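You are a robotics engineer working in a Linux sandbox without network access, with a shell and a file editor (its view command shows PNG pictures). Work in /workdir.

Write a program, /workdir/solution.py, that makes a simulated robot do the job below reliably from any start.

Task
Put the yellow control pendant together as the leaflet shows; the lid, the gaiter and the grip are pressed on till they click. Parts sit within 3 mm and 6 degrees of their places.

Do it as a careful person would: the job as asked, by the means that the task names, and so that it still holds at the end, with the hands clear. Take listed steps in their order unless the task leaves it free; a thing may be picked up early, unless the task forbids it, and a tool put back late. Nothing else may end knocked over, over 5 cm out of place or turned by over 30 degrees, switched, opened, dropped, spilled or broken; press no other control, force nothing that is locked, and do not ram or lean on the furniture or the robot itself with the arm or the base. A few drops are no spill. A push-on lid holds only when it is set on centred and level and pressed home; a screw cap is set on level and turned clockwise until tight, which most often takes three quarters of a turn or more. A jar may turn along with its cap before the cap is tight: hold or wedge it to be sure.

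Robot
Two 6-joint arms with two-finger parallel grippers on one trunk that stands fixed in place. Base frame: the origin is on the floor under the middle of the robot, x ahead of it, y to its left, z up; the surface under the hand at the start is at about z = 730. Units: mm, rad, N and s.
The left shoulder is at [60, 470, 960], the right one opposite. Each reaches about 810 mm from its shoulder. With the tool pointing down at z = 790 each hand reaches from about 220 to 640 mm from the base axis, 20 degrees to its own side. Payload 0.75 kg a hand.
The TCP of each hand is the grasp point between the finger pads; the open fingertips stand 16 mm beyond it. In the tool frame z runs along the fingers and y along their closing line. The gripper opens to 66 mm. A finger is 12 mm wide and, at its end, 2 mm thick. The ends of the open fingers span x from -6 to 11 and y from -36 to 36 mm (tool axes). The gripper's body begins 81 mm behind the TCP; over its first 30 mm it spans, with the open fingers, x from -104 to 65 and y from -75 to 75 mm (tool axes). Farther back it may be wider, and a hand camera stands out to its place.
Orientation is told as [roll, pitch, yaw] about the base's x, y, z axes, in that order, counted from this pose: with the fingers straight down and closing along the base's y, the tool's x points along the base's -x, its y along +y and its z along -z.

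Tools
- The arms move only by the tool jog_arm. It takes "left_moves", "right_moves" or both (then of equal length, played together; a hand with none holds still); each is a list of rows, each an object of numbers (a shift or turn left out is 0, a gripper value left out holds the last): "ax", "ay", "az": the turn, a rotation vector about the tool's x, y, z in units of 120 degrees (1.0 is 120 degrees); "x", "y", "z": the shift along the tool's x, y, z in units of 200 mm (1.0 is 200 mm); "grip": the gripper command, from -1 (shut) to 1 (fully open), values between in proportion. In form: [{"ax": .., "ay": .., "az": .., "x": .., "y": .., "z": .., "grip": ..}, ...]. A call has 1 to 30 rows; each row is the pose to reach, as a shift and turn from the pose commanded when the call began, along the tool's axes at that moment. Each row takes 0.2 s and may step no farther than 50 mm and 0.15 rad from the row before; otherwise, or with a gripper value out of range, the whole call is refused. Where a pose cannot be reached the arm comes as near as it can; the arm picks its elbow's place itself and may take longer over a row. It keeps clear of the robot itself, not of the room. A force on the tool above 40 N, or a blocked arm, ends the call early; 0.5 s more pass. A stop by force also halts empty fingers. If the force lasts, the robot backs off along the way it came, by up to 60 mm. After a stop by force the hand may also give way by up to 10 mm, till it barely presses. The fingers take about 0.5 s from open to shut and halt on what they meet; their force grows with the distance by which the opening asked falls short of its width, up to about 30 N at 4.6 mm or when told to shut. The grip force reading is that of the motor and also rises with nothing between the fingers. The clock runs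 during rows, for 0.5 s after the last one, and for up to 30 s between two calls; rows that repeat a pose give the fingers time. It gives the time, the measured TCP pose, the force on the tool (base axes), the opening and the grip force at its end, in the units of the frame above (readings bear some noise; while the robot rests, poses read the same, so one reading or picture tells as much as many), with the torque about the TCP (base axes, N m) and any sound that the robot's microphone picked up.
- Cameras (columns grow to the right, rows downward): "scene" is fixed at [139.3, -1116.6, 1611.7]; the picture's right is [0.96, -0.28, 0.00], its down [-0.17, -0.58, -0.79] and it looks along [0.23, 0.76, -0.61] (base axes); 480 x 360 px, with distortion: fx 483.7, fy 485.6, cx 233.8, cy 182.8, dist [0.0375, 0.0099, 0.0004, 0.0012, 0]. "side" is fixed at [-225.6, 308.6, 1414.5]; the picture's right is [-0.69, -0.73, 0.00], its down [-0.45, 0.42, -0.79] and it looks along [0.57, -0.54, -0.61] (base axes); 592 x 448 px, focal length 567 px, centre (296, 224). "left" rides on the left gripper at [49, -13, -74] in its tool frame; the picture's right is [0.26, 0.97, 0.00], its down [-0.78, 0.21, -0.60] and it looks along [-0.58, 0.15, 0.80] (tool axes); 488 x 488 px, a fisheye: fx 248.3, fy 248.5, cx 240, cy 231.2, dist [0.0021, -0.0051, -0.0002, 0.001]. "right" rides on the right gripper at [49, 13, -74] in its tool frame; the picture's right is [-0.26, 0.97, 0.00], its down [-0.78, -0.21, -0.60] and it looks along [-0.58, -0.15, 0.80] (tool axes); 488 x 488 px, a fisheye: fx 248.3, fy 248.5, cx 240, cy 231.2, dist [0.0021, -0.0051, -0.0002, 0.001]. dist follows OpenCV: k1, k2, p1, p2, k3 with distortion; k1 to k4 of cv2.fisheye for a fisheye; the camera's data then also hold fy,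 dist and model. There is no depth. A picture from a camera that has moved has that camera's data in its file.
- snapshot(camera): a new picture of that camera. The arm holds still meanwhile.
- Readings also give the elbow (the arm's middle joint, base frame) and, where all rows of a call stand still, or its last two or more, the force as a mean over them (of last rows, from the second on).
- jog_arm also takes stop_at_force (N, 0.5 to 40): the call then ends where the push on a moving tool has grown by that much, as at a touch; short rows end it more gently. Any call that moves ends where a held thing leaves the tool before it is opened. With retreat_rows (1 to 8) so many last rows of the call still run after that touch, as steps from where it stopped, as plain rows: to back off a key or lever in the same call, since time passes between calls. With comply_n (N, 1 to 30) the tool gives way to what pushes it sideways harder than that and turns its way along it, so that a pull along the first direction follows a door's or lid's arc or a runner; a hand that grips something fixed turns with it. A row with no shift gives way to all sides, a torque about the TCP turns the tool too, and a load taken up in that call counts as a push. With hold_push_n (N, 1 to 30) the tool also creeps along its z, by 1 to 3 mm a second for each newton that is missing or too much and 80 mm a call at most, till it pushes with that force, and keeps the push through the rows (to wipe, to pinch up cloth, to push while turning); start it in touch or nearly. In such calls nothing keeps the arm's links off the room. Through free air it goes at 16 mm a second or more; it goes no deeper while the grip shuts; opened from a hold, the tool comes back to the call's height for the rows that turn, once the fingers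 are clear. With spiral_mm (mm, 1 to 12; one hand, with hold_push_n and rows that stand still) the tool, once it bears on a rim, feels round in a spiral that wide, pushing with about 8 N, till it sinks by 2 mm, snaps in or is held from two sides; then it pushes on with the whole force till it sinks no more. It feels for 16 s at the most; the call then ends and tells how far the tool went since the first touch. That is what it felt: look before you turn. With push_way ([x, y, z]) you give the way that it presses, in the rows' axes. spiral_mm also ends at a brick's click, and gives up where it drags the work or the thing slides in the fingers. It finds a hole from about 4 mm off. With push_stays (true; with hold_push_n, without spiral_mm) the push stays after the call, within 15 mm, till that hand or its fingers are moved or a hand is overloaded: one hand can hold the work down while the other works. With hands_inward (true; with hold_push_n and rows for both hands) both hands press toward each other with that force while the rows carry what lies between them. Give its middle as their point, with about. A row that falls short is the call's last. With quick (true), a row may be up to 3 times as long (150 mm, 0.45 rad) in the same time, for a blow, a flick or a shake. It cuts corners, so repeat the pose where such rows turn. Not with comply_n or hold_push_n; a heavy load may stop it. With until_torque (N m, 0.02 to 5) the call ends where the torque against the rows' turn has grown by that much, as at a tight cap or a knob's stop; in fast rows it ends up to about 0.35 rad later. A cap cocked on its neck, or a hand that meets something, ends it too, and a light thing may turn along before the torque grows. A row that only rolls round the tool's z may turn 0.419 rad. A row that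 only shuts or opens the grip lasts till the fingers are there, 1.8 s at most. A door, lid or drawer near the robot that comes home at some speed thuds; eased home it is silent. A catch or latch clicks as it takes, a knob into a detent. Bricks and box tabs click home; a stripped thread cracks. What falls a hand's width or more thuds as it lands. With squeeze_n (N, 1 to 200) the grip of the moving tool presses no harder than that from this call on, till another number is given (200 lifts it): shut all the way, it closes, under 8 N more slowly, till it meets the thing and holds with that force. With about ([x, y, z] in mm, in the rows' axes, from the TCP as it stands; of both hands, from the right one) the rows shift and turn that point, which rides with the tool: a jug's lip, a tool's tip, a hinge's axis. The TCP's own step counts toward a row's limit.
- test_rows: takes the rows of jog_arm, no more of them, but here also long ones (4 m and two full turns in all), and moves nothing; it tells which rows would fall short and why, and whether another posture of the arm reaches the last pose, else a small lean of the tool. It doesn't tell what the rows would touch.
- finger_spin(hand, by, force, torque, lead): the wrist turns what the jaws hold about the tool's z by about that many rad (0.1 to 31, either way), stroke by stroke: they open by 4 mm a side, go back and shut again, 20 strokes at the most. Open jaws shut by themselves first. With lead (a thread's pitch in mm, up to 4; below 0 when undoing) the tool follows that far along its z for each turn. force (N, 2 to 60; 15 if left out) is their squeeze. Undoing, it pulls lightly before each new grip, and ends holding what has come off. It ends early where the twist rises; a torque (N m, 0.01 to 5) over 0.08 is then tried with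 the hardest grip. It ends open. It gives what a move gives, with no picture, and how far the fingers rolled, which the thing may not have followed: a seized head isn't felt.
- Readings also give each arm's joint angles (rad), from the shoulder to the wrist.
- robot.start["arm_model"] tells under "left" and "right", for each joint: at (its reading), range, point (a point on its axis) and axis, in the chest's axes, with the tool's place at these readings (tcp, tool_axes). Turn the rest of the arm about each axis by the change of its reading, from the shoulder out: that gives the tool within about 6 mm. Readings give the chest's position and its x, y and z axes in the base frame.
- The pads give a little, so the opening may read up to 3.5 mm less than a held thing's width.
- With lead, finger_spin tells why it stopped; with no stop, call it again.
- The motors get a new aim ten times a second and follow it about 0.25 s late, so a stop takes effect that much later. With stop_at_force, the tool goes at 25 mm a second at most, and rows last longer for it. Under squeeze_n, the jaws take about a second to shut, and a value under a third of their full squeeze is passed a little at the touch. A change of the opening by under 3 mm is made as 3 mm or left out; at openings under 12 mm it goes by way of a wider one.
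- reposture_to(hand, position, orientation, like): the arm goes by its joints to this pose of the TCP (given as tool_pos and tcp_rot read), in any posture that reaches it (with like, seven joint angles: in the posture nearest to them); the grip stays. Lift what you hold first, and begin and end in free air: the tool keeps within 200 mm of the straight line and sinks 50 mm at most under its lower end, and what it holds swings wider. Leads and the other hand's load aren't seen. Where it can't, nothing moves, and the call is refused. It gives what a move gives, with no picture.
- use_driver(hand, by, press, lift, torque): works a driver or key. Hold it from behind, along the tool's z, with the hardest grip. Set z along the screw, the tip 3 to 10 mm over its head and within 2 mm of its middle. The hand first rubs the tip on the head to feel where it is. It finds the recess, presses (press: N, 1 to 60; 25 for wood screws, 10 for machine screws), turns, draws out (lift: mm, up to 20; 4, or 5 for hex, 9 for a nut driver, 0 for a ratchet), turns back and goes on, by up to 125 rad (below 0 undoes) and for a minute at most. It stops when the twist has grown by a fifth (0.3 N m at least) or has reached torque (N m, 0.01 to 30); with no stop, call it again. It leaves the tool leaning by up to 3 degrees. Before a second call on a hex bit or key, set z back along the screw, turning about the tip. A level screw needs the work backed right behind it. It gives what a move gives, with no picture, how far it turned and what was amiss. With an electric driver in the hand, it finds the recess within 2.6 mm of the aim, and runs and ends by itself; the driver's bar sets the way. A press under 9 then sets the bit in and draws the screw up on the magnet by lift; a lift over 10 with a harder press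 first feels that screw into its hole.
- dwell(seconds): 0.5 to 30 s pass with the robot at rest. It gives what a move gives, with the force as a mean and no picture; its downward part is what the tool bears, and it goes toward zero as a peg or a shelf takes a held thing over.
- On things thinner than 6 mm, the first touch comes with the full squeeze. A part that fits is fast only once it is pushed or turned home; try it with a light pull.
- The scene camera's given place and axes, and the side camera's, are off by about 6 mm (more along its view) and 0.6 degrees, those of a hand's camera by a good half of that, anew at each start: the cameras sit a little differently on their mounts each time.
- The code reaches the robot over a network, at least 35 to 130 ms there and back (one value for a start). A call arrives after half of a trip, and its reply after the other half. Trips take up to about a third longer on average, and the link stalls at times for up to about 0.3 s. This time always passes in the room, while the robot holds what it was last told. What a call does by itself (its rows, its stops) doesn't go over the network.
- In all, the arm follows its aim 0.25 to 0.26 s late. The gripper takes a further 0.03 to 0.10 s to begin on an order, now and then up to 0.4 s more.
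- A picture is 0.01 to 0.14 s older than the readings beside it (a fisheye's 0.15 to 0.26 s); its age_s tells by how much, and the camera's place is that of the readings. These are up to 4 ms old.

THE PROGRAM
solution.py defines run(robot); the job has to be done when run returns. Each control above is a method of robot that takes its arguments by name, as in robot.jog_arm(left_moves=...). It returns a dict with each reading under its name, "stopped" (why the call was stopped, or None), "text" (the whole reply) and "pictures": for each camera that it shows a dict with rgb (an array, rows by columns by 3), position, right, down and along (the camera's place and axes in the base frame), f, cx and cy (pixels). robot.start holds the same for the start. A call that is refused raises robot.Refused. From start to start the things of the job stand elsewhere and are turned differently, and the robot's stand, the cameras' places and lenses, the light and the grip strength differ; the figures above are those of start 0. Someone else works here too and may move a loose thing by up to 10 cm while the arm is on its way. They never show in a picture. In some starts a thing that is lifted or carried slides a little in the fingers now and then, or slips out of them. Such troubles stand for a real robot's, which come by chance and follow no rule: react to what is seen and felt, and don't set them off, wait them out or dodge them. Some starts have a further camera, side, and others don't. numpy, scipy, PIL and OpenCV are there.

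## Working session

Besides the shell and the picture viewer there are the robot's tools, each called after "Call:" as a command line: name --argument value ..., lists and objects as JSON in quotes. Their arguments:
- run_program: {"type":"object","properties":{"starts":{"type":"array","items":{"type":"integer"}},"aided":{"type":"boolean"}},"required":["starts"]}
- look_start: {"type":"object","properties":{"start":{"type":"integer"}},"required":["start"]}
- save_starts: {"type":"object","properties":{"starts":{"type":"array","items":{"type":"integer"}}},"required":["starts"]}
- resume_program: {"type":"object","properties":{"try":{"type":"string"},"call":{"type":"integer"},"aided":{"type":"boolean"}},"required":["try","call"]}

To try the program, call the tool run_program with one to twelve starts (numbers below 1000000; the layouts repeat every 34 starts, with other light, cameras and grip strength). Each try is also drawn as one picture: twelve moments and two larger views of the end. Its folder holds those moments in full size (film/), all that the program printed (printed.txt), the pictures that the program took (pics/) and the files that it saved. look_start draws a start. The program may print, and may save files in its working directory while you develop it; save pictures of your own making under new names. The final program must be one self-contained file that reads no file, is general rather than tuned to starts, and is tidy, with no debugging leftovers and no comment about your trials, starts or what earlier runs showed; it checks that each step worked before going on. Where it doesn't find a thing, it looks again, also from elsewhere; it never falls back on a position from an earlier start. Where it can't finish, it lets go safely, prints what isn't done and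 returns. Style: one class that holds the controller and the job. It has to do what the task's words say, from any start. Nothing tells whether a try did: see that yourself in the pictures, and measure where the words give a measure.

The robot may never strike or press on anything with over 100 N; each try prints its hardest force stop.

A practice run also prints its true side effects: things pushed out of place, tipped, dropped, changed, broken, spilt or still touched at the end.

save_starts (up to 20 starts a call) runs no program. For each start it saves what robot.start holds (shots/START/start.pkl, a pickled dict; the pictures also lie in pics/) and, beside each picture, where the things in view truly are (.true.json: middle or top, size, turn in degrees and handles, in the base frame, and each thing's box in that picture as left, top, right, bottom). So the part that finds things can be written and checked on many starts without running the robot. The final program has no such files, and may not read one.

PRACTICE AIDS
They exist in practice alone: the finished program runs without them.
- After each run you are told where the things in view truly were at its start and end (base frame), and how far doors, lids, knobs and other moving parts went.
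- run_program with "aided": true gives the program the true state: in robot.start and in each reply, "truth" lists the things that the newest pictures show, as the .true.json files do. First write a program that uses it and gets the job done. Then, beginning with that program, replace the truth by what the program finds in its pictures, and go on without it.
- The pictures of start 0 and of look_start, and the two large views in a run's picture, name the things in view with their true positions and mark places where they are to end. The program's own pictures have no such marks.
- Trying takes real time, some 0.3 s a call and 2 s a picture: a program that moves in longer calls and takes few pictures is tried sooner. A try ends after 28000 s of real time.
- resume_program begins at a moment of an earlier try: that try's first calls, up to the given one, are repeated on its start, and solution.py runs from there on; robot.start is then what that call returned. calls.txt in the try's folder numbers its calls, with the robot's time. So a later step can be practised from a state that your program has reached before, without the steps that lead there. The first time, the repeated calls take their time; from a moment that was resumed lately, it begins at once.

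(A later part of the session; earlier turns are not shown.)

```bash
cd /workdir; cat src/f_ctl.py
```

```text
# ---------------------------------------------------------------- the controller and the job

ROW_UNITS = np.repeat([200.0, np.radians(120)], 3)
STIFFNESS = np.array([250e3, 280e3, 220e3, 75e3, 75e3, 75e3])
PARKS = {"left": (330, 300, 950), "right": (330, -330, 950)}
DETOUR = 1.0
# A fallen part is turned up by this much and then tips onto its foot.
RIGHTING = np.radians(72)
# An upward force above this tells that the hand bears on something.
BEARING = 3.2
# How widely a part that catches is rubbed about, try by try.
RUBS = (1.8, 2.5, 3.5, 4.5, 5, 6, 6, 6)
SIGHT = unit([-0.25, 0, 0.97])
# Places to look at, in a first and a second sweep of the table.
SWEEPS = ([(540, 130), (320, 110), (290, -120), (540, -120), (540, -420), (290, -400)],
          [(430, 230), (620, 40), (250, 20), (420, -30), (620, -270), (420, -520), (230, -260), (420, -270)])
# Views of the case that tell an arm's errors: the distance, the hand's lean, the side that it leans to, and its roll.
CASE_VIEWS = {"right": [(260, 0, 0, -0.7), (220, 0, 0, 0.8), (200, 0.5, 0, 0), (200, 0.45, 1.5, -1.5), (200, 0.45, -1.5, 1.5),
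                        (200, 0.3, 3.1, -2.3)],
              "left": [(330, 0.5, 0, 0), (330, 0.6, 0, 1.2), (330, 0.6, 0, -1.2)]}
SEAT_VIEWS = [(170, 0.45, 1.5, -1.2), (170, 0.45, -1.5, 1.2), (170, 0.4, 0, 0)]
# How far a pose may be off, in shifts and turns.
UNSURE, SEATED, ASKEW = (15, 15, 15, 0.08, 0.08, 0.08), (1, 1, 1, 0.02, 0.02, 0.02), (6, 6, 5, 0.12, 0.12, 0.1)
DROPPED, CLOSE_UP = (8, 8, 12, 0.25, 0.25, 0.15), (4, 4, 3, 0, 0, 0)
HELD, SLID = (1.5, 0.3, 0.7, 0.005, 0.04, 0.015), (5, 0.4, 5, 0.006, 0.25, 0.02)
NEAR, FAR = (8, 5, 3, 1.5), (20, 14, 9, 6, 4, 2.5, 1.5)


class Trouble(Exception):
    """A step did not go as it should."""


class PendantJob:
    """Puts the control pendant together."""

    def __init__(self, robot):
        self.robot, self.reply, self.clicked, self.phase = robot, robot.start, False, 0
        self.left, self.right = Arm("left", robot.start), Arm("right", robot.start)
        self.arms = self.right, self.left
        self.case, self.leaflet, self.table = Thing(CASE), Thing(LEAFLET), None
        self.case_doubted = False
        board, lid = Thing(BOARD, self.case, (0, 0, 28)), Thing(LID, self.case, (0, 0, 41))
        self.parts = [*(Thing(GROMMET, self.case, (x, 0, 26)) for x in (-90, 90)),
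                      *(Thing(DAMPER, self.case, (x, 0, 16)) for x in (-POST, POST)),
                      board,
                      Thing(KEYPAD, board, (KEYS, 0, 2)),
                      Thing(GASKET, self.case, (0, 0, 44)),
                      lid,
                      Thing(GAITER, lid, (STICK, 0, 11)),
                      Thing(COLLAR, lid, (STICK, 0, 14)),
                      Thing(GRIP, board, (STICK, 0, 60))]
        self.things = sorted([self.case, self.leaflet, Thing(REST), *self.parts], key=lambda thing: PLAINEST.index(thing.kind))

    def scene(self, *without):
        """The things on the table whose places are known, as solids and poses."""
        return [(thing.solids, thing.pose) for thing in self.things if thing.pose is not None and thing not in without]

    def surroundings(self, thing):
        """All that may hide a thing: the other things and what the hands hold."""
        return self.scene(thing) + [(arm.load.thing.solids, arm.pose @ arm.load.pose) for arm in self.arms if arm.load]

    # ------------------------------------------------------------ moving

    def jog(self, arm, aims, grip=None, **options):
        """Send the arm through some commanded poses, in steps that fit a row; tells whether it got through them."""
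        aims = [between for last, aim in zip([arm.forward(arm.aim), *aims], aims) for between in stages(last, aim, 48, 0.143)]
        for first in range(0, len(aims), 30):
            origin, rows = arm.forward(arm.aim), []
            for aim in aims[first:first + 30]:
                change = (gap(origin, aim) / ROW_UNITS).round(7)
                rows.append(dict(zip(("x", "y", "z", "ax", "ay", "az"), change.tolist())))
                if grip is not None:
                    rows[-1]["grip"] = float(np.clip(2 * grip / OPEN - 1, -1, 1))
            self.reply = self.robot.jog_arm(**{arm.side + "_moves": rows}, **options)
            stopped = self.reply["stopped"]
            arm.read(self.reply)
            arm.aim = arm.reading if stopped else arm.solve(aim)
            self.clicked |= any(sound in self.reply["text"] for sound in ("snap", "click"))
            if arm.load and (arm.opening < 2 or "left the tool" in (stopped or "")):
                thing, arm.load = arm.load.thing, None
                thing.lose(arm.pose)
                self.note('SLIP', thing.kind.name, arm.pose[:3, 3])
                raise Trouble(f"the {thing.kind.name} slipped out of the fingers")
            if stopped:
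                return False
        return True

    def steer(self, arm, aims, **options):
        """Move the joints' aims through some values, in steps that fit a row."""
        poses, last = [], arm.aim
        for aim in aims:
            probes = [arm.forward(q) for q in np.linspace(last, aim, 7)]
            steps = [gap(a, b) for a, b in zip(probes, probes[1:])]
            count = int(6 * max(max(norm(s[:3]) / 42, norm(s[3:]) / 0.125) for s in steps)) + 1
            poses += [arm.forward(q) for q in np.linspace(last, aim, count + 1)[1:]]
            last = aim
        return self.jog(arm, poses + poses[-1:], **options)

    def follow(self, arm, path, **options):
        """Move through some joint angles in free air, making up for the joints' sag and play."""
        rest, play = arm.reading + arm.sag(arm.reading), arm.play(arm.reading)
        arm.aim = np.clip(arm.aim, rest - 1.4 * play, rest + 1.4 * play)
        slack, last, aims = (arm.aim - rest) / play, arm.angles, []
        for q in path:
            slack = np.where(np.abs(q - last) > 0.002, np.sign(q - last), slack)
            aims.append(q - arm.error(q) + arm.sag(q) + slack * arm.play(q))
            last = q
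        return self.steer(arm, aims, **options)

    def glide(self, arm, target, **options):
        """Go along a straight line to a near pose."""
        return self.follow(arm, [arm.nearest(pose) for pose in stages(arm.pose, target, 12, 0.1)], **options)

    def shifted_aim(self, arm, shift):
        """The commanded pose, not turned, that shifts the tool by so much in base axes."""
        origin, place = arm.forward(arm.aim), arm.pose[:3, 3]
        effects = [arm.forward(arm.angles + arm.solve(shifted(origin, 0.1 * e)) - arm.aim)[:3, 3] - place for e in np.eye(3)]
        return shifted(origin, np.linalg.solve(np.transpose(effects), 0.1 * np.asarray(shift, float)))

    def slide(self, arm, shift, pace=8.0, **options):
        """Go on by a shift without turning; the joints keep their play if it continues the last move."""
        origin, goal = arm.forward(arm.aim), self.shifted_aim(arm, shift)
        shares = np.linspace(0, 1, int(norm(shift) / pace) + 2)[1:]
        return self.jog(arm, [shifted(origin, (goal - origin)[:3, 3] * s) for s in [*shares, 1]], **options)

    def swing(self, arm, aim, **options):
        """Come to a commanded pose from above and from one side, so that the play is always taken up alike."""
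        q = arm.solve(aim)
        back = (2 * arm.play(q) + [0.004, 0.008, 0.006, 0, 0, 0]) * [-1, -1, -arm.elbow_way, 0, 0, 0]

        def away(shares):
            return shifted(aim, arm.wrist(q + back * [*shares, 0, 0, 0]) - arm.wrist(q))

        shares = [(0, 1, 0), (1, 1, 1), (1, 1, 1), (0.3, 1, 0.3), (0, 1, 0), (0, 0.5, 0), (0, 0.15, 0), (0, 0, 0), (0, 0, 0)]
        return self.jog(arm, [away(s) for s in shares], **options)

    def settle(self, arm, target, near=0.4, square=0.009, **options):
        """Bring the tool to a pose in free air, ready to go straight down from it."""
        q = arm.solve(target)
        arm.elbow_way = 1 if arm.wrist(q)[2] - 8 > arm.shoulder[2] else -1
        aim = q - arm.error(q) + arm.sag(q) + arm.play(q) * [1, 1, arm.elbow_way, 0, -1, 0]
        self.follow(arm, [arm.solve(shifted(target, 6 * UP))], **options)
        self.swing(arm, arm.forward(aim))
        for _ in range(6):
            miss = gap(arm.pose, target)
            if norm(miss[:3]) < near and norm(miss[3:]) < square:
                break
            self.correct(arm, target, square)

    def correct(self, arm, target, square=0.009):
        """One step toward a near pose; a small turn is left out, since turning unsettles the wrist."""
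        if norm(gap(arm.pose, target)[3:]) > square:
            return self.swing(arm, arm.forward(arm.aim + arm.solve(target) - arm.angles))
        return self.swing(arm, self.shifted_aim(arm, (target - arm.pose)[:3, 3]))

    def wiggle(self, arm, origin, size):
        """Rub the tool's tip to and fro in all directions round a commanded pose, and twist it a little."""
        aims = []
        for row in range(1, 28):
            self.phase += 1
            shift = size * np.sin(row * np.pi / 3) * about_z(0.125 * self.phase)[:, 0]
            aims.append(arm.rocked(origin, shift, 0.004 * size * np.sin(0.73 * self.phase) * (row < 27)))
        return self.jog(arm, aims + [origin])

    def stand_room(self, arm, pose, opening):
        """How far the hand would keep from the robot's own stand, which the arm judges by its readings."""
        q, points = arm.solve(pose), np.vstack([HAND_POINTS, finger_points(round(opening))])
        points = np.vstack([apply(pose, points), apply(arm.forward(q - arm.error(q) + arm.sag(q)), points)])
        return np.maximum(points[:, 0] - STAND_FRONT, points[:, 2] - STAND_TOP).min()

    def room_at(self, arm, pose, scene):
        """How far the hand and its load would be from the things at a pose."""
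        points = [HAND_POINTS, finger_points(round(arm.opening))]
        if arm.load:
            points.append(apply(arm.load.pose, arm.load.thing.kind.points))
        return min(clearance(apply(pose, np.vstack(points)), scene), self.stand_room(arm, pose, arm.opening) + 14)

    def travel(self, arm, target, **options):
        """Go up, across and down to a pose, high enough to clear all things; a load is kept low."""
        start, scene = arm.pose, self.scene()

        def leg(pose, height, inward):
            rise = height - pose[2, 3]
            return [arm.nearest(shifted(pose, UP * rise * s), inward * s ** 3) for s in np.linspace(0, 1, int(rise / 25) + 2)]

        ways, lowest = [], max(start[2, 3], target[2, 3], TABLE_HEIGHT + (0 if arm.load else 120))
        for rise, inward in ((0, 0), (20, 0), (45, 0), (70, 0), (100, 0), (45, 60), (100, 70), (130, 140), (200, 200)):
            up, down = leg(start, lowest + rise, inward), leg(target, lowest + rise, inward)[::-1]
            across = np.linspace(up[-1], down[0], int(np.abs(up[-1] - down[0]) @ [600, 600, 300, 200, 200, 100] / 25) + 2)
            ways.append((min(self.room_at(arm, arm.forward(q), scene) for q in across), [*up[1:], *down]))
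            if ways[-1][0] > 20:
                break
        room, path = best_of(ways)
        self.note('travel', arm.side, target[:3, 3], len(ways), room)
        if not self.follow(arm, path, **options):
            raise Trouble(f"the {arm.side} arm was stopped on its way")
        if differ(arm.pose, arm.forward(path[-1]), 12, 0.08):
            self.note('SHORT', gap(arm.pose, arm.forward(path[-1])), path[-1])
            self.follow(arm, path[-1:])
            if differ(arm.pose, arm.forward(path[-1]), 12, 0.08):
                raise Trouble(f"the {arm.side} arm fell short")

    def park(self, arm):
        if norm(arm.pose[:3, 3] - PARKS[arm.side]) > 30:
            self.travel(arm, frame(PARKS[arm.side], TOOL_DOWN), grip=OPEN)

    def make_way(self, arm):
        self.park(self.left if arm is self.right else self.right)

    def press(self, arm, forces):
        """Push straight down with each of some forces in turn, till it clicks, and ease off."""
        rest, lead = arm.aim, arm.rates(arm.angles).T @ -UP / STIFFNESS
        start = arm.pose  # dev
        for force in forces:
            done = self.steer(arm, np.linspace(arm.aim, rest + force * lead, 5)[1:])
            self.note('press', force, (arm.pose - start)[:3, 3], gap(start, arm.pose)[3:] * 1e3, arm.force, arm.opening)
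            if not done:
                return
            if self.clicked:
                break
        self.steer(arm, np.linspace(arm.aim, rest, 4)[1:])
        self.note('eased', (arm.pose - start)[:3, 3], arm.force)

    def grip(self, arm, opening, **options):
        return self.jog(arm, [arm.forward(arm.aim)] * 3, grip=opening, **options)

    # ------------------------------------------------------------ looking

    def look(self, arm):
        """A picture of a hand's camera, with its true pose and with the fingers marked."""
        picture = Picture(self.robot.snapshot(camera=arm.side)["pictures"][arm.side])
        picture.pose = arm.pose @ arm.mount
        picture.hide(fingers(round(arm.opening)), arm.pose)
        return picture

    def view(self, arm, point, distance, tilt=0.0, side=0.0, roll=0.0):
        """A picture of a point from about the asked direction, or None if the arm can't get there."""
        outward, scene = about_z(bearing(arm.shoulder, point)), self.scene()
        for extra in sorted(np.arange(-0.3, 0.85, 0.1), key=abs):
            axes = outward @ about_y(-extra) @ about_z(side) @ about_y(-tilt) @ about_z(roll - side) @ TOOL_DOWN
            tool = frame(point - axes @ (arm.mount[:3, 3] + distance * SIGHT), axes)
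            if arm.spare(tool) > 5 and arm.room(arm.solve(tool)) > 0.01 and self.room_at(arm, tool, scene) > 19:
                self.make_way(arm)
                self.travel(arm, tool)
                return self.look(arm)
        return None

    def sweep(self, spots, roll):
        """Pictures of some places on the table, each taken by a free hand, the nearer one if it can."""
        pictures = []
        for x, y in spots:
            point = np.array([x, y, TABLE_HEIGHT])
            for arm in sorted(self.arms, key=lambda arm: norm(point - arm.shoulder)):
                picture = None if arm.load else self.view(arm, point, 290, roll=roll - bearing(arm.shoulder, point) / 2)
                if picture:
                    pictures.append(picture)
                    break
        return pictures

    def refit(self, thing, pictures, pose, spread=None, reaches=NEAR):
        """How well a thing's edges agree with pictures at best, near some pose, and the pose at which they do."""
        prior = information_in(pose, spread or thing.kind.spread, pose[:3, 3])
        pose, agreement, _ = fit_shape(pictures, thing.solids, pose, prior, self.surroundings(thing), reaches)
        return agreement, pose

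    def guesses(self, thing, pictures, area, fallen=False):
        """Poses within an area at which pictures show a thing's colours; a fallen one may lie in any way and on other things."""
        kind, stances = thing.kind, [frame(UP * height) for height in thing.kind.rests]
        if fallen:
            stances = [shifted(stance, height * UP) for height in (0, 20, 45)
                       for stance in (frame(), *(kind.laid(fall.tipped()) for fall in kind.falls))]
        patterns = [Pattern(thing.solids, stance) for stance in stances]
        for picture in pictures:
            blind = (TABLE, GOLD, MIRROR, patterns[0].main) if fallen else range(len(PALETTE))
            backdrop = picture.backdrop(self.surroundings(thing), blind)
            for pattern, stance in zip(patterns, stances):
                turns = LEAFLET_TURNS if kind is LEAFLET else (0, 2 * np.pi / (1 if lean(stance) else kind.symmetry))
                for score, place in pattern.match(picture, *backdrop, area, turns):
                    place = place if thing.pose is None or fallen else kind.turned_like(place, thing.pose)
                    for yaw in (0, np.pi) if kind in (BOARD, LID) and not lean(stance) else (0,):
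                        yield score, picture, place @ frame(yaw=yaw) @ stance

    def candidates(self, thing, pictures, area, **how):
        """Poses that a thing may have within an area, each with how well its colours and its edges agree."""
        for score, picture, pose in self.guesses(thing, pictures, area):
            yield (score, 1.0, pose) if thing is self.leaflet else (score, *self.refit(thing, picture, pose, **how))

    def find(self, thing, pictures, **how):
        """Look for a thing all over some pictures; tells whether they show it."""
        area = LEAFLET_AREA if thing is self.leaflet else WORK_AREA
        found = self.candidates(thing, pictures, area, **how)
        confidence, pose = best_of((score * agreement, pose) for score, agreement, pose in found)
        self.note('find', thing.kind.name, confidence, None if pose is None else self.versus(thing, pose))
        if confidence > thing.kind.sure:
            thing.pose = pose
        return confidence > thing.kind.sure

    def locate(self, thing, picture, **how):
        """Find a thing again, where it was or nearby; tells whether the picture shows it."""
        agreement, pose = self.refit(thing, picture, thing.pose, **how)
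        first = agreement  # dev
        if agreement < 0.72:
            found = self.candidates(thing, [picture], thing.pose[:2, 3] + [[-130], [130]], **how)
            agreement, pose = best_of([(agreement, pose), *((fit - 0.08, other) for score, fit, other in found
                                                           if score * fit > 0.7 * thing.kind.sure)])
        self.note('locate', thing.kind.name, first, agreement, gap(thing.pose, pose) * [1, 1, 1, 1e3, 1e3, 1e3])
        if agreement > 0.3:
            thing.pose = pose
        return agreement > 0.3

    def review(self, picture, *without, within=300):
        """Follow up things that a picture should show and does not; tells whether one has moved."""
        moved = False
        for thing in self.things:
            if thing.pose is None or thing in (self.leaflet, *without) or norm(thing.pose[:3, 3] - picture.pose[:3, 3]) > within:
                continue
            if picture.shows(picture.project(apply(thing.pose, thing.kind.points))).mean() > 0.7:
                before = thing.pose
                if self.refit(thing, picture, before)[0] < 0.3 and self.locate(thing, picture):
                    moved |= differ(before, thing.pose, 10, 0.3)
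        return moved

    def search(self, things, near=None):
        """Look for some things, first at a likely place and then all over the table; gives those still missing."""
        for spots, roll in zip(([] if near is None else [near[:2]], *SWEEPS), (0, 0, 0.9)):
            if things and spots:
                pictures = self.sweep(spots, roll)
                things = [thing for thing in things if not self.find(thing, pictures)]
        return things

    def fit_fallen(self, thing, pictures, guesses):
        """For the likeliest guesses of a fallen part: the score, how well pictures agree, and the pose that is fitted to them."""
        points = thing.kind.points
        for score, source, guess in sorted(guesses, key=lambda guess: -guess[0])[:16]:
            grounded = int(apply(guess, points)[:, 2].min() < TABLE_HEIGHT + 10)
            for spread, reaches, handicap in [(ON_TABLE, NEAR, 0)] * grounded + [(DROPPED, FAR, 0.1)]:
                pose = self.refit(thing, pictures or source, guess, spread, reaches)[1]
                agreement = np.mean([self.refit(thing, one, pose, SEATED, NEAR[2:])[0] for one in pictures or [source]])
                if min(clearance(apply(pose, points), self.scene(thing)), apply(pose, points)[:, 2].min() - TABLE_HEIGHT) > -4:
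                    yield score, agreement - handicap, pose

    def examine(self, thing, place):
        """Look from three sides at a place where a fallen part may lie; tells whether it does."""
        for arm in sorted(self.arms, key=lambda arm: norm(place - arm.shoulder) + 150 * (arm is self.left)):
            pictures = [picture for view in SEAT_VIEWS if (picture := self.view(arm, place, *view))]
            if len(pictures) > 1:
                guesses = list(self.guesses(thing, pictures, place[:2] + [[-60], [60]], True))
                if norm((place - thing.goal[:3, 3])[:2]) < 30:
                    guesses += [(1.0, None, shifted(thing.goal, height * UP)) for height in (0, thing.kind.entry)]
                agreement, pose = best_of(fit[1:] for fit in self.fit_fallen(thing, pictures, guesses))
                self.note('examine', thing.kind.name, agreement, None if pose is None else self.versus(thing, pose))
                thing.pose = pose if agreement > 0.25 + thing.kind.sure / 2 else None
                break
        return thing.pose is not None

    def recover(self, thing):
        """Find a part that was dropped or has gone: in its seat, where it was last, or anywhere on the table."""
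        if norm((thing.lost_at - thing.goal[:3, 3])[:2]) < 30 and self.examine(thing, thing.goal[:3, 3]):
            return
        for spots, roll in zip(([thing.lost_at[:2]], *SWEEPS), (0, 0, 0.9)):
            fits = self.fit_fallen(thing, None, self.guesses(thing, self.sweep(spots, roll), WORK_AREA, True))
            tried = []
            for score, agreement, pose in sorted(fits, key=lambda fit: -fit[0] * fit[1]):
                if score * agreement > 0.3 * thing.kind.sure and all(norm(pose[:2, 3] - place) > 50 for place in tried):
                    self.note('suspect', thing.kind.name, score, agreement, self.versus(thing, pose))
                    tried.append(pose[:2, 3])
                    if len(tried) <= 2 and self.examine(thing, pose[:3, 3]):
                        return
        raise Trouble(f"the {thing.kind.name} was not found")

    def see_load(self, arm, picture):
        """Fit the pose of a held part, which may have slid in the fingers; tells whether it is known how it sits."""
        load, firm = arm.load, abs(arm.opening - arm.load.seen_at) < 0.8
        solids, best, clear, found = load.shape(arm.opening), 0.25, False, None
        for drop, spread, reaches, handicap in ((0, HELD, NEAR[-2:], 0), (0, HELD, NEAR, 0.1 * firm),
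                                                *((drop, SLID, FAR, 0.08 + 0.17 * firm) for drop in (0, 8, 16, 26, 38))):
            if best + handicap > 0.9 or drop and best > 0.4:
                break
            guess, prior = shifted(arm.pose @ load.pose, -drop * UP), information_in(load.pose, spread, FINGERTIP)
            pose, agreement, _ = fit_shape(picture, solids, guess, prior, self.scene(), reaches)
            if agreement - handicap > best and not differ(guess, pose, 14, 0.6):
                best, clear, found = agreement - handicap, agreement > 0.55 or not firm, inverse(arm.pose) @ pose
        self.note('load', best, clear, None if found is None else gap(load.pose, found) * [1, 1, 1, 1e3, 1e3, 1e3], arm.opening)
        if clear:
            load.pose, load.seen_at = found, arm.opening
        return clear or firm

    def see_on_work(self, thing, pictures):
        """Fit the pose of a part that lies in its seat or near it; gives how well the pictures agree."""
        kind = thing.kind
        fits = [self.refit(thing, pictures, thing.goal, SEATED)]
        self.note('SEAT', kind.name, len(pictures), fits[0][0], gap(thing.goal, fits[0][1]) * [1, 1, 1, 1e3, 1e3, 1e3], kind.apart(fits[0][1], thing.goal), self.versus(thing))
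        perches = [thing.goal @ frame((x, y, kind.entry)) for x, y in ((0, 0), (-6, 0), (6, 0), (0, -6), (0, 6))]
        for guess in (thing.pose, *perches) if fits[0][0] < 0.75 and len(pictures) > 1 else ():
            agreement, pose = self.refit(thing, pictures, guess, ASKEW, FAR)
            self.note('  perch', agreement, kind.apart(pose, thing.goal)) if agreement > fits[0][0] else 0
            if not differ(guess, pose, 25, 0.7) and clearance(apply(pose, kind.points), self.scene(thing)) > -3:
                fits.append((agreement - 0.12, pose))
        agreement, thing.pose = best_of(fits)
        return agreement

    # ------------------------------------------------------------ getting ready

    def find_fingers(self, arm):
        """Learn the seat of a hand's camera from the outline of its fingers."""
        information = np.diag(MOUNT_SPREAD ** -2.0)
        for opening in (24, OPEN):
            self.grip(arm, opening)
            picture = self.look(arm)
            picture.hidden[:HAND_ROW] = 0
            tool, agreement, information = fit_shape(picture, fingers(round(arm.opening)), arm.pose, information, reaches=FAR)
            arm.mount = inverse(tool) @ picture.pose
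            self.note('fingers', arm.side, agreement, arm.mount[:3, 3])
        arm.finger_sighting = inverse(arm.mount), surety(information, [0.3, 0.3, 0.3, 0.005, 0.005, 0.005])

    def calibrate(self):
        """Fit both arms' offsets, their cameras' seats and the case's pose to all sightings; gives the misfit that is left."""
        def misfits(change):
            case = self.case.pose @ step(change[:6])
            return np.r_[case[2, :2] / 0.001, (case[2, 3] - TABLE_HEIGHT) / 0.5,
                         self.right.misfits(change[6:18], case), self.left.misfits(change[18:], case)]

        scale = np.repeat([1, 0.01, *2 * [0.01, 0.01, 1, 0.01]], 3)
        fit = least_squares(misfits, np.zeros(30), x_scale=scale, ftol=1e-3, max_nfev=20)
        self.case.pose = self.case.pose @ step(fit.x[:6])
        for arm, change in zip(self.arms, np.split(fit.x[6:], 2)):
            arm.offsets, arm.mount = arm.offsets + change[:6], arm.mount @ step(change[6:])
        self.note('calib', np.degrees(self.right.offsets), np.degrees(self.left.offsets), self.case.pose[:3, 3], np.degrees(heading(self.case.pose)), fit.fun.std())
        return fit.fun.std()

    @staticmethod
    def label_evidence(picture, pose):
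        """Above zero if a picture shows the label on the case's front wall or a bare back wall; below zero the other way round."""
        evidence = 0.0
        for sign, turned in zip((1, -1), CASE.turns):
            wall = pose @ turned
            middle, beside = apply(wall, LABEL), apply(wall, LABEL + np.sign(LABEL) * [50, 0, 0])
            facing, pixels = unit(middle - picture.pose[:3, 3]) @ wall[:3, 1], picture.project(np.stack([middle, beside]))
            paler = np.diff(tone(picture.sample(pixels))[..., 2], axis=0)[0]
            evidence += sign * np.mean((paler - 0.3) * picture.shows(pixels).all(0) * (facing - 0.15).clip(0))
        return evidence

    def learn_arms(self):
        """Learn the arms' errors and the case's pose from views of the case; tells whether these agree."""
        for spot in [(430, -170), *SWEEPS[0][::-1]]:
            pictures = self.sweep([spot], 0)
            self.find(self.leaflet, pictures)
            if self.find(self.case, pictures, spread=UNSURE, reaches=FAR):
                break
        else:
            return False
        label = 0.0
        for arm in self.arms:
            for view in CASE_VIEWS[arm.side]:
                picture, expected = self.view(arm, apply(self.case.pose, 30 * UP), *view), self.case.pose
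                if picture and self.locate(self.case, picture, spread=UNSURE, reaches=FAR):
                    seen, _, information = fit_shape(picture, CASE.solids, self.case.pose, UNSURE, reaches=NEAR[2:])
                    arm.sightings.append((arm.reading, inverse(picture.pose) @ seen, surety(information, [0.2] * 3 + [0.0015] * 3)))
                    label += self.label_evidence(picture, seen)
                    self.case.pose = expected
                    if self.calibrate() > 2.6:
                        return False
        self.note('label', label)
        self.case.pose = self.case.pose @ CASE.turns[int(label < 0)]
        return len(self.right.sightings) >= 4 and len(self.left.sightings) >= 2 and abs(label) > 0.02

    def get_ready(self):
        """Learn the robot's own errors, and find all the things."""
        for arm in self.arms[::-1]:
            self.park(arm)
            self.find_fingers(arm)
        mounts = [arm.mount for arm in self.arms]
        for _ in range(4):
            for arm, mount in zip(self.arms, mounts):
                arm.offsets, arm.mount, arm.sightings = np.zeros(6), mount, []
            if self.learn_arms():
                break
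        else:
            raise Trouble("the case was not seen clearly")
        self.search([thing for thing in self.things if thing is not self.case])
        feet = np.vstack([apply(pose, skin(solids, 50)) for solids, pose in self.scene()])
        self.table = np.percentile(feet[feet[:, 2] < TABLE_HEIGHT + 14, :2], (0, 100), 0)
```

```bash
cd /workdir; cat src/g_plan.py; cat src/d_arm.py
```

```text
    # ------------------------------------------------------------ planning

    def pose_cost(self, arm, tool, opening, above, scene):
        """How awkward it is to work at a pose and to come down to it; infinite where that can't be done."""
        if tool[2, 2] > -0.6:
            return np.inf
        top = shifted(tool, above * UP)
        spare = min(arm.spare(tool), arm.spare(top))
        room = min(arm.room(arm.solve(tool)), arm.room(arm.solve(top))) if spare > 0 else -1
        if room < 0:
            return np.inf
        tips, hand = apply(tool, finger_points(round(opening))), apply(tool, HAND_POINTS)
        tip_room = clearance(tips, scene, 6)
        hand_room = min(clearance(hand, scene, 25), hand[:, 2].min() - TABLE_HEIGHT)
        stand_room = self.stand_room(arm, tool, opening)
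        if tip_room < 0.3 or hand_room < 6 or stand_room < 5:
            return np.inf
        return (max(0, 1 - stand_room / 20) ** 2 + max(0, 1 - spare / 30) ** 2 + max(0, 1 - room / 0.3) ** 2
                + (1 - tip_room / 6) ** 2 * 1.5 + (1 - hand_room / 25) ** 2)

    def ways(self, arm, turns, pose, holds, scene, above=25, margins=(3, 8), skews=SKEWS[:1]):
        """For each hold that the arm can have on a part at a pose: its cost, the part's turn and the fingers' margin."""
        found = {}
        for hold in holds:
            width, skewed = hold.grasp.width, [turn @ hold.pose @ skew @ inverse(hold.pose) for turn in turns for skew in skews]
            options = [(self.pose_cost(arm, pose @ turn @ hold.pose, width + 2 * margin, above, scene) - margin / 25, turn, margin)
                       for turn in skewed for margin in {min(margin, (OPEN - width) / 2) for margin in margins}]
            best = min(options, key=lambda option: option[0])
            if best[0] < np.inf:
                found[hold] = best
        return found

    def picks(self, turns, pose, holds, scene):
        """The ways in which each arm can take a part; only if there are none may the hand come at it askew."""
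        starts = {arm: self.ways(arm, turns, pose, holds, scene) for arm in self.arms}
        if any(starts.values()):
            return starts
        return {arm: self.ways(arm, turns, pose, holds, scene, 15, (3,), SKEWS) for arm in self.arms}

    @staticmethod
    def moves(arm, first, last, spot=None):
        """The plans for all holds that suit both ends of a move."""
        return [Plan(hold.cost + first[hold][0] + last[hold][0], arm, hold, first[hold][2], first[hold][1], last[hold][1], spot)
                for hold in first if hold in last]

    def free_spots(self, thing, scene, margin=7):
        """Poses in which a part can stand on the table, clear of other things; the handiest come first."""
        kind, (low, high) = thing.kind, self.table
        cells, eye = grid(low - 4, high + 4, 2), UP * 1e4
        depth = cast(scene, eye, unit(lifted(cells, TABLE_HEIGHT) - eye).reshape(-1, 3))[0].reshape(cells.shape[:2])
        room = 2 * ndimage.distance_transform_edt(np.isinf(depth)) * np.all((cells >= low) & (cells <= high), -1)
        places, found = grid(low, high, 12).reshape(-1, 2), []
        for yaw in np.arange(0, 2 * np.pi / kind.symmetry - 0.01, np.pi / 12):
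            index = ((places[:, None] + (kind.bulk @ about_z(yaw).T)[:, :2] - cells[0, 0]) / 2).round()
            least = ndimage.map_coordinates(room.T, np.moveaxis(index, -1, 0), order=0).min(1)
            costs = np.linalg.norm(places - RELAY, axis=1) / 400 + (1 - least / 25).clip(0) ** 2
            found += [(cost, frame([*place, TABLE_HEIGHT], yaw=yaw)) for cost, place in zip(costs[least > margin], places[least > margin])]
        given = []
        for _, spot in sorted(found, key=lambda pair: pair[0]):
            mark = np.r_[spot[:2, 3], 70 * spot[:2, 0]]
            if not given or np.linalg.norm(given - mark, axis=1).min() > 26:
                given.append(mark)
                yield spot

    def plan_righting(self, thing):
        """The next move of a fallen part: onto its foot if that can be done, or else to lie where it can."""
        kind, scene = thing.kind, self.scene(thing)
        fall, turned = min(product(kind.falls, kind.turns), key=lambda pair: lean(thing.pose @ pair[1] @ inverse(pair[0].tipped())))
        spots = list(islice(self.free_spots(thing, scene, 10), 60))

        def tippings(pose, less, places):
            starts = self.picks([turned], pose, fall.holds, scene)
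            rests, plans = [turn @ kind.laid(fall.tipped(less)) for turn in kind.turns[::kind.symmetry // 12 or 1]], []
            for spot, rest, arm in product(places, rests, self.arms):
                for plan in self.moves(arm, starts[arm], self.ways(arm, [rest], spot, starts[arm], scene, margins=(4,)), spot):
                    plan.cost += (np.arccos(-(rest @ plan.hold.pose)[2, 2]) / 0.6) ** 2 + cramped(spot @ rest, kind, scene)
                    plans.append(plan)
                if len(plans) > 150:
                    break
            return sorted(plans, key=lambda plan: plan.cost)

        for plan in tippings(thing.pose, RIGHTING, spots):
            return plan
        for spot in spots:
            for plan in {plan.last_turn.tobytes(): plan for plan in tippings(thing.pose, 0, [spot])[::-1]}.values():
                onward = tippings(spot @ plan.last_turn @ inverse(turned), RIGHTING, spots[:8])
                if onward and onward[0].cost < 6:
                    return plan
        raise Trouble(f"the fallen {kind.name} is out of reach")

    def plan(self, thing):
        """The next move of a part: to its seat if an arm can do that well, or else to a better spot on the table."""
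        kind, scene = thing.kind, self.scene(thing)
        if kind.falls and lean(thing.pose) > 0.9:
            return self.plan_righting(thing)

        def ways(arm, pose, holds, **how):
            return self.ways(arm, kind.turns, pose, holds, scene, **how)

        starts = self.picks(kind.turns, thing.pose, thing.holds, scene)
        seats = ways(self.right, shifted(thing.goal, kind.drop * UP), [hold for hold in thing.holds if hold.grasp.seats],
                     above=min(kind.hover + 8, 65), margins=(1.5,))
        if not seats:
            raise Trouble(f"the seat of the {kind.name} is out of reach")
        ideal = min(hold.cost + way[0] for hold, way in seats.items())
        plans = self.moves(self.right, starts[self.right], seats)
        for tried, spot in enumerate(self.free_spots(thing, scene) if any(starts.values()) else ()):
            if plans and cheapest(plans).cost < ideal + DETOUR + tried / 40:
                break
            firsts = [plan for arm in self.arms
                      for plan in self.moves(arm, starts[arm], ways(arm, spot, starts[arm], margins=(3,)), spot)]
            if firsts:
                first = cheapest(firsts)
                onward = [plan.cost for plan in self.moves(self.right, ways(self.right, spot, seats), seats)]
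                if first.arm is self.left and min(onward, default=9) > ideal + 2:
                    onward += [ideal + DETOUR + 1 + hold.cost + way[0] for hold, way in ways(self.right, spot, thing.holds).items()]
                if onward:
                    first.cost += min(onward) + DETOUR + cramped(spot, kind, scene)
                    plans.append(first)
        if not plans:
            raise Trouble(f"the {kind.name} is out of reach")
        return cheapest(plans)


# ---------------------------------------------------------------- arms

JOINT_LIMITS = np.array([(-2.9, 2.9), (-1.7, 1.208), (0.48, 2.85), (-2.55, 2.55), (0.25, 2.13), (-2.92, 2.92)])
MOUNT_SPREAD = np.array([3, 3, 3, 0.008, 0.008, 0.008])
OFFSET_SPREAD = 0.03
WRIST_REACH = 599.0


class Arm:
    """What is known of one arm: its links, its readings, their errors and the seat of its camera."""

    def __init__(self, side, start):
        model = start["arm_model"][side]
        shoulder, elbow, wrist = np.array(model["point"])[[1, 3, 5]]
        self.side, self.shoulder = side, shoulder + start["chest position"]
        self.upper, self.fore, self.hand = norm(elbow - shoulder), norm(wrist - elbow), norm(model["tcp"] - wrist)
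        self.crank = np.arcsin(np.cross(UP, unit(elbow - shoulder)) @ model["axis"][1]) - model["at"][1]
        self.offsets, self.sightings, self.load = np.zeros(6), [], None
        self.read(start)
        self.aim = self.reading + self.sag(self.reading)
        self.mount = inverse(self.forward(self.reading)) @ Picture(start["pictures"][side]).pose
        self.finger_sighting = inverse(self.mount), np.diag(1 / MOUNT_SPREAD)
        self.elbow_way = 1

    def read(self, reply):
        axes = Rotation.from_euler("xyz", reply[self.side + "_tcp_rot"]).as_matrix() @ TOOL_DOWN
        self.reading = self.solve(frame(reply[self.side + "_tool_pos"], axes))
        self.opening = reply[self.side + "_grip_width"]
        self.force = np.array(reply.get(self.side + "_mean force", reply[self.side + "_ft_force"]))

    @property
    def angles(self):
        return self.reading + self.error(self.reading)

    @property
    def pose(self):
        return self.forward(self.angles)

    def forward(self, q):
        """The tool's pose at some joint angles."""
        waist = about_z(q[0])
        forearm = waist @ about_y(q[1] + q[2])
        axes = forearm @ about_z(q[3]) @ about_y(q[4]) @ about_z(q[5])
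        elbow = self.shoulder + self.upper * (waist @ about_y(q[1] + self.crank))[:, 2]
        return frame(elbow + self.fore * forearm[:, 2] + self.hand * axes[:, 2], axes)

    def solve(self, pose):
        """The joint angles of a pose; out of reach they are those of the stretched arm."""
        x, y, z = pose[:3, 3] - self.hand * pose[:3, 2] - self.shoulder
        cosine = (x * x + y * y + z * z - self.upper ** 2 - self.fore ** 2) / (2 * self.upper * self.fore)
        bend = np.arccos(min(1, max(-1, cosine)))
        rise = np.arctan2(self.fore * np.sin(bend), self.upper + self.fore * np.cos(bend))
        arm = np.arctan2(y, x), np.arctan2(np.hypot(x, y), z) - rise - self.crank, bend + self.crank
        wrist = (about_z(arm[0]) @ about_y(arm[1] + arm[2])).T @ pose[:3, :3]
        return np.array([*arm, np.arctan2(wrist[1, 2], wrist[0, 2]), np.arccos(min(1, max(-1, wrist[2, 2]))),
                         np.arctan2(wrist[2, 1], -wrist[2, 0])])

    def room(self, q):
        """How far the nearest joint is from the end of its range."""
        reading = q - self.offsets
        return float(min((reading - JOINT_LIMITS[:, 0]).min(), (JOINT_LIMITS[:, 1] - reading).min()))

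    def spare(self, pose):
        """How much farther out than a pose the arm could reach."""
        x, y, z = apply(pose, [0, 0, -self.hand]) - self.shoulder
        return float(np.sqrt(max(WRIST_REACH ** 2 - z * z, 0)) - np.hypot(x, y))

    def nearest(self, pose, inward=0.0):
        """The joint angles of a pose, drawn toward the shoulder as far as it is out of reach, or farther."""
        way = unit((apply(pose, [0, 0, -self.hand]) - self.shoulder) * [1, 1, 0])
        return self.solve(shifted(pose, way * min(self.spare(pose), -inward)))

    def rates(self, q):
        """How the tool's point moves with each joint."""
        place = self.forward(q)[:3, 3]
        return np.stack([(self.forward(q + 1e-4 * e)[:3, 3] - place) / 1e-4 for e in np.eye(6)], 1)

    def wrist(self, q):
        return apply(self.forward(q), [0, 0, -self.hand])

    def rocked(self, pose, shift, twist):
        """A pose whose tip is shifted by rocking the wrist, and turned about the upright."""
        rock = np.cross(pose[:3, 2], shift) / self.hand
        return frame(pose[:3, 3] + shift, turn([*rock[:2], twist]) @ pose[:3, :3])

    def stretch(self, q):
        """The level distance from the shoulder to the wrist."""
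        return self.upper * np.sin(q[1] + self.crank) + self.fore * np.sin(q[1] + q[2])

    def error(self, q):
        """By how much the joints truly stand beyond their readings; the shoulder bends as the arm stretches."""
        return self.offsets + [0, 2.5e-5 * (self.stretch(q) - 500), 0, 0, 0, 0]

    def sag(self, q):
        """By how much the joints' aims must lead them to bear the arm's weight."""
        return np.array([0, -4.3e-5 * self.stretch(q), -0.009, 0, 0, 0])

    def play(self, q):
        """By how much the joints' aims must lead them to overcome friction."""
        return np.array([0.003, 2.5e-5 * self.stretch(q), 0.008, 0.0035, 0.0035, 0.0035])

    def misfits(self, change, case):
        """How badly the sightings agree with a change to the offsets and the camera's seat."""
        mount, (seen, sure) = self.mount @ step(change[6:]), self.finger_sighting
        misses = [(self.offsets + change[:6]) / OFFSET_SPREAD, sure @ gap(seen, inverse(mount))]
        for reading, seen, sure in self.sightings:
            camera = self.forward(reading + self.error(reading) + change[:6]) @ mount
            misses.append(sure @ gap(seen, inverse(camera) @ case))
        return np.concatenate(misses)
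```

```bash
cd /workdir; cat src/h_job.py
```

```text
    # ------------------------------------------------------------ handling parts

    def reach_for(self, thing):
        """Bring a hand over a part and see it from close by; gives the plan that holds good then."""
        surveyed = False
        for _ in range(6):
            if thing.pose is None:
                self.recover(thing)
            plan, planned = self.plan(thing), thing.pose
            if plan.spot is not None and not surveyed:
                surveyed = True
                if any(self.review(picture, thing, within=420) for picture in self.sweep([plan.spot[:2, 3]], 0)):
                    continue
            arm, pose = plan.arm, planned @ plan.first_turn
            self.note('PLAN', thing.kind.name, arm.side, plan.cost, plan.hold.grasp, np.degrees(lean(pose @ plan.hold.pose @ frame(axes=TOOL_DOWN))), None if plan.spot is None else (plan.spot[:2, 3], round(np.degrees(lean(plan.last_turn)))))
            self.make_way(arm)
            self.travel(arm, shifted(pose @ plan.hold.pose, (thing.top(pose, plan.hold.grasp) + 25) * UP), grip=OPEN)
            picture = self.look(arm)
            if not self.locate(thing, picture, spread=tuple(np.maximum(thing.kind.spread, CLOSE_UP))):
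                thing.lose(planned)
            elif not self.review(picture, thing) and not differ(planned, thing.pose, 12, 0.25):
                return plan
        raise Trouble(f"the {thing.kind.name} was not found")

    def sink(self, arm, target):
        """Go straight down to a pose, and ease off if something is in the way; gives the distance that is left."""
        free = arm.force[2]
        for _ in range(2):
            self.slide(arm, (target - arm.pose)[:3, 3] * UP)
            short = (arm.pose - target)[2, 3]
            self.note('at grasp', (arm.pose - target)[:3, 3], arm.force)
            if arm.force[2] > free + 2.2:
                self.slide(arm, max(short, 0.5) * UP)
                break
            if short < 0.9:
                break
        return short

    def touch(self, arm, expected):
        """Go down till the fingertips bear on something at about some pose; gives by how much higher that is."""
        free = max(arm.force[2], 0)
        for stride in ((arm.pose - expected)[2, 3], 1.5, 1.5, 1.5, 1.5, 1.5):
            self.slide(arm, -stride * UP)
            self.note('touch', (arm.pose - expected)[:3, 3], arm.force)
            if arm.force[2] > free + BEARING:
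                break
        return (arm.pose - expected)[2, 3]

    def take(self, thing, plan):
        """Pick a part up; for a gasket that lies flat, the fingertips first feel for the table."""
        arm, kind, grasp = plan.arm, thing.kind, plan.hold.grasp
        pose, self.clicked = thing.pose @ plan.first_turn, False
        top = thing.top(pose, grasp)

        def tool(height):
            return shifted(pose @ plan.hold.pose, height * UP)

        self.glide(arm, tool(min(top, 14) + 9), grip=grasp.width + 2 * plan.margin)
        self.settle(arm, tool(min(top, 14) + 3), near=1.2, square=0.02)
        if kind is GASKET and apply(pose, grasp.point)[2] < TABLE_HEIGHT + 6:
            short = self.touch(arm, tool(-0.5))
            pose = shifted(pose, short * UP)
            self.slide(arm, 1.5 * UP)
        else:
            short = self.sink(arm, tool(-3 if kind is GASKET and plan.spot is not None else -0.4 - thing.deeper))
        if short > 4.5 or not self.grip(arm, 0, squeeze_n=kind.squeeze) or not 0.35 * grasp.width < arm.opening < grasp.width + 2:
            self.note('BAD GRASP', arm.opening)
            thing.distrust(plan.hold, missed=arm.opening < 0.35 * grasp.width)
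            self.grip(arm, grasp.width + 2 * plan.margin + 3)
            self.glide(arm, tool(top + 15))
            raise Trouble(f"the fingers got no good hold of the {kind.name}")
        self.note('closed', arm.opening, self.reply[arm.side + '_grasp_force'], (arm.pose - tool(0))[:3, 3], arm.force)
        nominal = inverse(plan.hold.pose)
        off = apply(inverse(arm.pose) @ pose, grasp.point) - apply(nominal, grasp.point)
        arm.load, thing.pose = Load(thing, shifted(nominal, off * [1, 0, 1]), grasp.width, plan.last_turn), None
        self.follow(arm, [arm.nearest(tool(height)) for height in ((2, 4) if self.threaded(arm) else (3, 12, 30))])
        if not self.see_load(arm, self.look(arm)):
            thing.distrust(plan.hold)
            raise Trouble(f"the {kind.name} does not sit well in the fingers")

    def let_go(self, arm, rise):
        """Open a little and go straight up."""
        load, arm.load = arm.load, None
        load.thing.pose = arm.pose @ load.pose
        self.grip(arm, min(OPEN, max(load.width, arm.opening) + 7))
        self.glide(arm, shifted(arm.pose, rise * UP))

    def set_aside(self, arm, spot):
        """Stand the held part on the table."""
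        thing = arm.load.thing

        def tool(height):
            return shifted(spot, height * UP) @ inverse(arm.load.pose)

        self.travel(arm, tool(25))
        picture = self.look(arm)
        self.see_load(arm, picture)
        if self.review(picture) and clearance(apply(spot, thing.kind.bulk), self.scene()) < 8:
            raise Trouble(f"the place for the {thing.kind.name} is taken")
        self.settle(arm, tool(8), near=2, square=0.02)
        lowest = min(TABLE_HEIGHT, apply(tool(0), finger_points(round(arm.opening)))[:, 2].min() + 1)
        self.slide(arm, (tool(TABLE_HEIGHT - lowest - 1.5) - arm.pose)[:3, 3] * UP)
        self.note('aside', (arm.pose - tool(0))[:3, 3], arm.force)
        self.let_go(arm, thing.kind.height + 15)
        thing.pose = frame([*thing.pose[:2, 3], TABLE_HEIGHT], yaw=heading(thing.pose))
        if lean(spot) > 0.1:
            thing.lose(spot)

    def put_down(self, arm):
        """Get rid of a held part safely, at the best free spot."""
        load, scene = arm.load, self.scene()
        if self.threaded(arm):
            return self.let_go(arm, load.thing.kind.arrival)
        poses = [spot @ turned for spot in islice(self.free_spots(load.thing, scene), 80) for turned in load.thing.kind.turns]
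        ease, pose = best_of((-self.pose_cost(arm, pose @ inverse(load.pose), load.width + 6, 25, scene), pose) for pose in poses)
        if pose is not None and ease > -np.inf:
            self.set_aside(arm, pose)
        else:
            self.slide(arm, (TABLE_HEIGHT - apply(arm.pose @ load.pose, load.thing.kind.points)[:, 2].min()) * UP, stop_at_force=15)
            self.let_go(arm, load.thing.kind.height + 15)
        return load.thing.lose(load.thing.pose)

    @staticmethod
    def over_seat(arm, height):
        """The tool's pose that holds its part at some height above the seat."""
        return shifted(arm.load.thing.goal @ arm.load.turn, height * UP) @ inverse(arm.load.pose)

    @staticmethod
    def miss(arm):
        """How far the held part is from its seat."""
        return (arm.pose @ arm.load.pose - arm.load.thing.goal)[:3, 3]

    def threaded(self, arm):
        """Whether the hand holds the gasket by its sides round the stick; lifted off again, it would buckle and fall."""
        return arm.load.thing.kind is GASKET and arm.load.width > 50 and np.all(np.abs(self.miss(arm)) < (25, 25, 60))

    def see_work(self, arm):
        """See how the held part and the case stand to each other now."""
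        picture, before, load = self.look(arm), self.case.pose, arm.load
        seen = self.see_load(arm, picture)
        if not self.locate(self.case, picture) or differ(before, self.case.pose, 8, 0.08):
            self.case_doubted = True
            raise Trouble("the case is not where it was")
        if not seen or arm.opening < 0.6 * load.width and load.thing.kind is not GASKET:
            raise Trouble(f"the {load.thing.kind.name} has slid too far in the fingers")

    def glance(self, arm):
        """Update the held part and the case from a picture, where it shows them well."""
        picture = self.look(arm)
        self.see_load(arm, picture)
        agreement, pose = self.refit(self.case, picture, self.case.pose)
        self.note('glance', agreement, gap(self.case.pose, pose) * [1, 1, 1, 1e3, 1e3, 1e3])
        if agreement > 0.45 and not differ(pose, self.case.pose, 4, 0.03):
            self.case.pose = pose

    def line_up(self, arm):
        """Bring the held part exactly over its seat."""
        hover = arm.load.thing.kind.hover
        self.glide(arm, self.over_seat(arm, hover + 6))
        self.settle(arm, self.over_seat(arm, hover), near=1.5)
        self.see_work(arm)
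        for _ in range(6):
            error = gap(arm.pose, self.over_seat(arm, hover))
            if norm(self.miss(arm)[:2]) < 0.5 and norm(error[3:]) < 0.012:
                break
            self.correct(arm, arm.pose @ step(0.8 * error))
        self.note('lined up', self.miss(arm), gap(arm.pose, self.over_seat(arm, 0))[3:] * 1e3)

    def trimmed(self, arm, aim, slack=0.9):
        """A commanded pose in which the wrist makes up for what the held part is off its seat sideways, unless that is resisted."""
        off, kind = self.miss(arm) * [1, 1, 0], arm.load.thing.kind
        twist = turn_vector(self.over_seat(arm, 0) @ inverse(arm.pose))[2] * (kind.symmetry != ROUND)
        guided = self.miss(arm)[2] < (3 if kind is GAITER else min(kind.entry - 3, 20))
        if guided or arm.force @ unit(off) > min(4, kind.squeeze / 2):
            return aim
        return arm.rocked(aim, -unit(off) * min(0.7 * norm(off), 2) * (norm(off) > slack), twist * (abs(twist) > 0.004))

    def feel_down(self, arm):
        """Go down in small steps, and rub the part to and fro where it catches; tells whether it got to its seat."""
        kind, held, rubs, waits = arm.load.thing.kind, arm.load.pose, 0, 0
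        for _ in range(90):
            height = self.miss(arm)[2]
            if height < kind.drop - 0.5:
                return True
            if arm.force[2] < BEARING + 0.7 + 0.2 * rubs:
                stride = 0.7 if arm.force[2] > BEARING else 3.0 if 7 < height < kind.entry - 6 else 1.1
                if height > kind.entry - 0.5 and norm(self.miss(arm)[:2]) > 0.6 and waits < 8:
                    stride, waits = 0, waits + 1
                if not self.jog(arm, [self.trimmed(arm, self.shifted_aim(arm, -stride * UP), 0.9 if stride else 0)] * 2):
                    break
                self.note('step', stride, self.miss(arm), arm.force, arm.opening, turn_vector(self.over_seat(arm, 0) @ inverse(arm.pose)) * 1e3)
                if height - self.miss(arm)[2] > 0.5 * stride or arm.force[2] < BEARING:
                    continue
            if self.miss(arm)[2] < kind.drop + ((3.2 if kind is GAITER else 4) if kind.clicks else 1.0) + 0.12 * rubs:
                return True
            self.glance(arm)
            if rubs == len(RUBS) or differ(held, arm.load.pose, 4, 0.12):
                break
            if not self.wiggle(arm, self.trimmed(arm, arm.forward(arm.aim)), min(RUBS[rubs], kind.squeeze * 0.6)):
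                break
            rubs += 1
            self.note('wiggle', rubs, self.miss(arm), arm.force, arm.opening)
        return False

    def lower(self, arm):
        """Ease the held part into its seat and, if it is one that clicks, press it home; tells whether that worked."""
        kind, self.clicked = arm.load.thing.kind, False
        for height in (40, kind.entry + 8, kind.entry + 2):
            if self.miss(arm)[2] > height + 1.5:
                self.slide(arm, height * UP - self.miss(arm) * [0.6, 0.6, 1])
                self.note('down', height, self.miss(arm), arm.force, arm.opening)
            if kind in (GASKET, GAITER) and height == kind.entry + 8:
                self.see_work(arm)
        if not self.feel_down(arm):
            return False
        if kind.clicks and not self.clicked:
            self.grip(arm, 0, squeeze_n=200)
            self.press(arm, (12, 20, 26, 31, 36, 50))
        self.see_load(arm, self.look(arm))
        self.note('end', self.miss(arm))
        return self.clicked if kind.clicks else self.miss(arm)[2] < kind.drop + 4

    def insert(self, thing, plan):
        """Bring the held part to its seat and let go of it there."""
        arm, kind = plan.arm, thing.kind
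        if self.threaded(arm):
            arm.load.turn = inverse(thing.goal) @ kind.turned_like(thing.goal, arm.pose @ arm.load.pose)
            self.glide(arm, self.over_seat(arm, kind.entry + 3))
        else:
            across = self.case.pose[:3, 1] * np.sign(self.case.pose[:3, 1] @ (arm.shoulder - self.case.pose[:3, 3]))
            self.travel(arm, shifted(self.over_seat(arm, kind.arrival), across * (70 if kind is LID else 0)))
            self.see_work(arm)
            if kind is LID:
                self.glide(arm, self.over_seat(arm, kind.arrival))
        for _ in range(3):
            if differ(arm.load.pose, inverse(plan.hold.pose), 4, 0.1):
                if self.pose_cost(arm, self.over_seat(arm, kind.drop + 1), arm.load.width + 1, 15, self.scene()) == np.inf:
                    raise Trouble(f"the {kind.name} has slid too far in the fingers")
            if not self.threaded(arm):
                self.line_up(arm)
            if self.lower(arm) or self.threaded(arm):
                return self.let_go(arm, kind.arrival + 10)
        thing.distrust(plan.hold)
        raise Trouble(f"the {kind.name} does not go into its seat")

    def seated(self, thing):
        near = thing.kind.apart(thing.pose, thing.goal) < (10 if thing.kind.clicks else thing.kind.tolerance)
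        return near and (self.clicked or not thing.kind.clicks)

    def check_seat(self, arm, thing):
        """See that a part has stayed in its seat, from more sides if in doubt, and from then on count it as a piece of the case."""
        kind, pictures, agreement = thing.kind, [], 0.0
        self.grip(arm, OPEN)
        for view in (None, *SEAT_VIEWS):
            picture, before = self.view(arm, thing.goal[:3, 3], *view) if view else self.look(arm), self.case.pose
            if picture and self.locate(self.case, picture):
                for earlier in pictures:
                    earlier.pose = self.case.pose @ inverse(before) @ earlier.pose
                pictures.append(picture)
                agreement = self.see_on_work(thing, pictures)
                if len(pictures) == 3 or agreement > 0.7 and kind is not GASKET and kind.apart(thing.pose, thing.goal) < 2:
                    break
        if agreement < 0.25:
            thing.lose(thing.goal)
            raise Trouble(f"the {kind.name} is not seen in its seat")
        if not self.seated(thing):
            raise Trouble(f"the {kind.name} lies askew")
        if kind is BOARD:
            thing.seat = thing.seat @ step(gap(thing.goal, thing.pose).clip(-0.9, 0.9) * [1, 1, 0, 0, 0, 1])
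        self.case.solids += [Moved(solid, inverse(self.case.pose) @ thing.goal) for solid in thing.solids]
        self.things.remove(thing)

    def fit(self, thing):
        """Take a part to its seat, by way of a better spot on the table if need be."""
        troubles = []
        for _ in range(14):
            try:
                for arm in self.arms:
                    if arm.load:
                        self.put_down(arm)
                if self.case_doubted and self.search([self.case], self.case.pose[:3, 3]):
                    raise Trouble("the case was not found")
                self.case_doubted = False
                if thing.pose is None:
                    self.recover(thing)
                    if self.seated(thing):
                        return self.check_seat(self.right, thing)
                plan = self.reach_for(thing)
                self.take(thing, plan)
                if plan.spot is None:
                    self.insert(thing, plan)
                    return self.check_seat(plan.arm, thing)
                self.set_aside(plan.arm, plan.spot @ plan.last_turn)
            except Trouble as trouble:
                self.note('TROUBLE', trouble, self.versus(thing))
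                troubles.append(str(trouble))
                if troubles.count(str(trouble)) > (1 if "found" in str(trouble) else 3):
                    break
        raise Trouble(", ".join(dict.fromkeys(troubles)) or f"the {thing.kind.name} could not be brought to its seat")

    def withdraw(self):
        """Leave the hands empty and clear of the work."""
        for arm in self.arms:
            for action in (self.put_down, self.park):
                try:
                    if arm.load or action == self.park:
                        action(arm)
                except Trouble as trouble:
                    print(f"While withdrawing: {trouble}.")

    def run(self):
        try:
            self.get_ready()
            for part in self.parts:
                self.fit(part)
            print("The pendant is put together.")
        except Trouble as trouble:
            print(f"Stopped: {trouble}. Not fitted:", ", ".join(part.kind.name for part in self.parts if part in self.things))
        self.withdraw()
```

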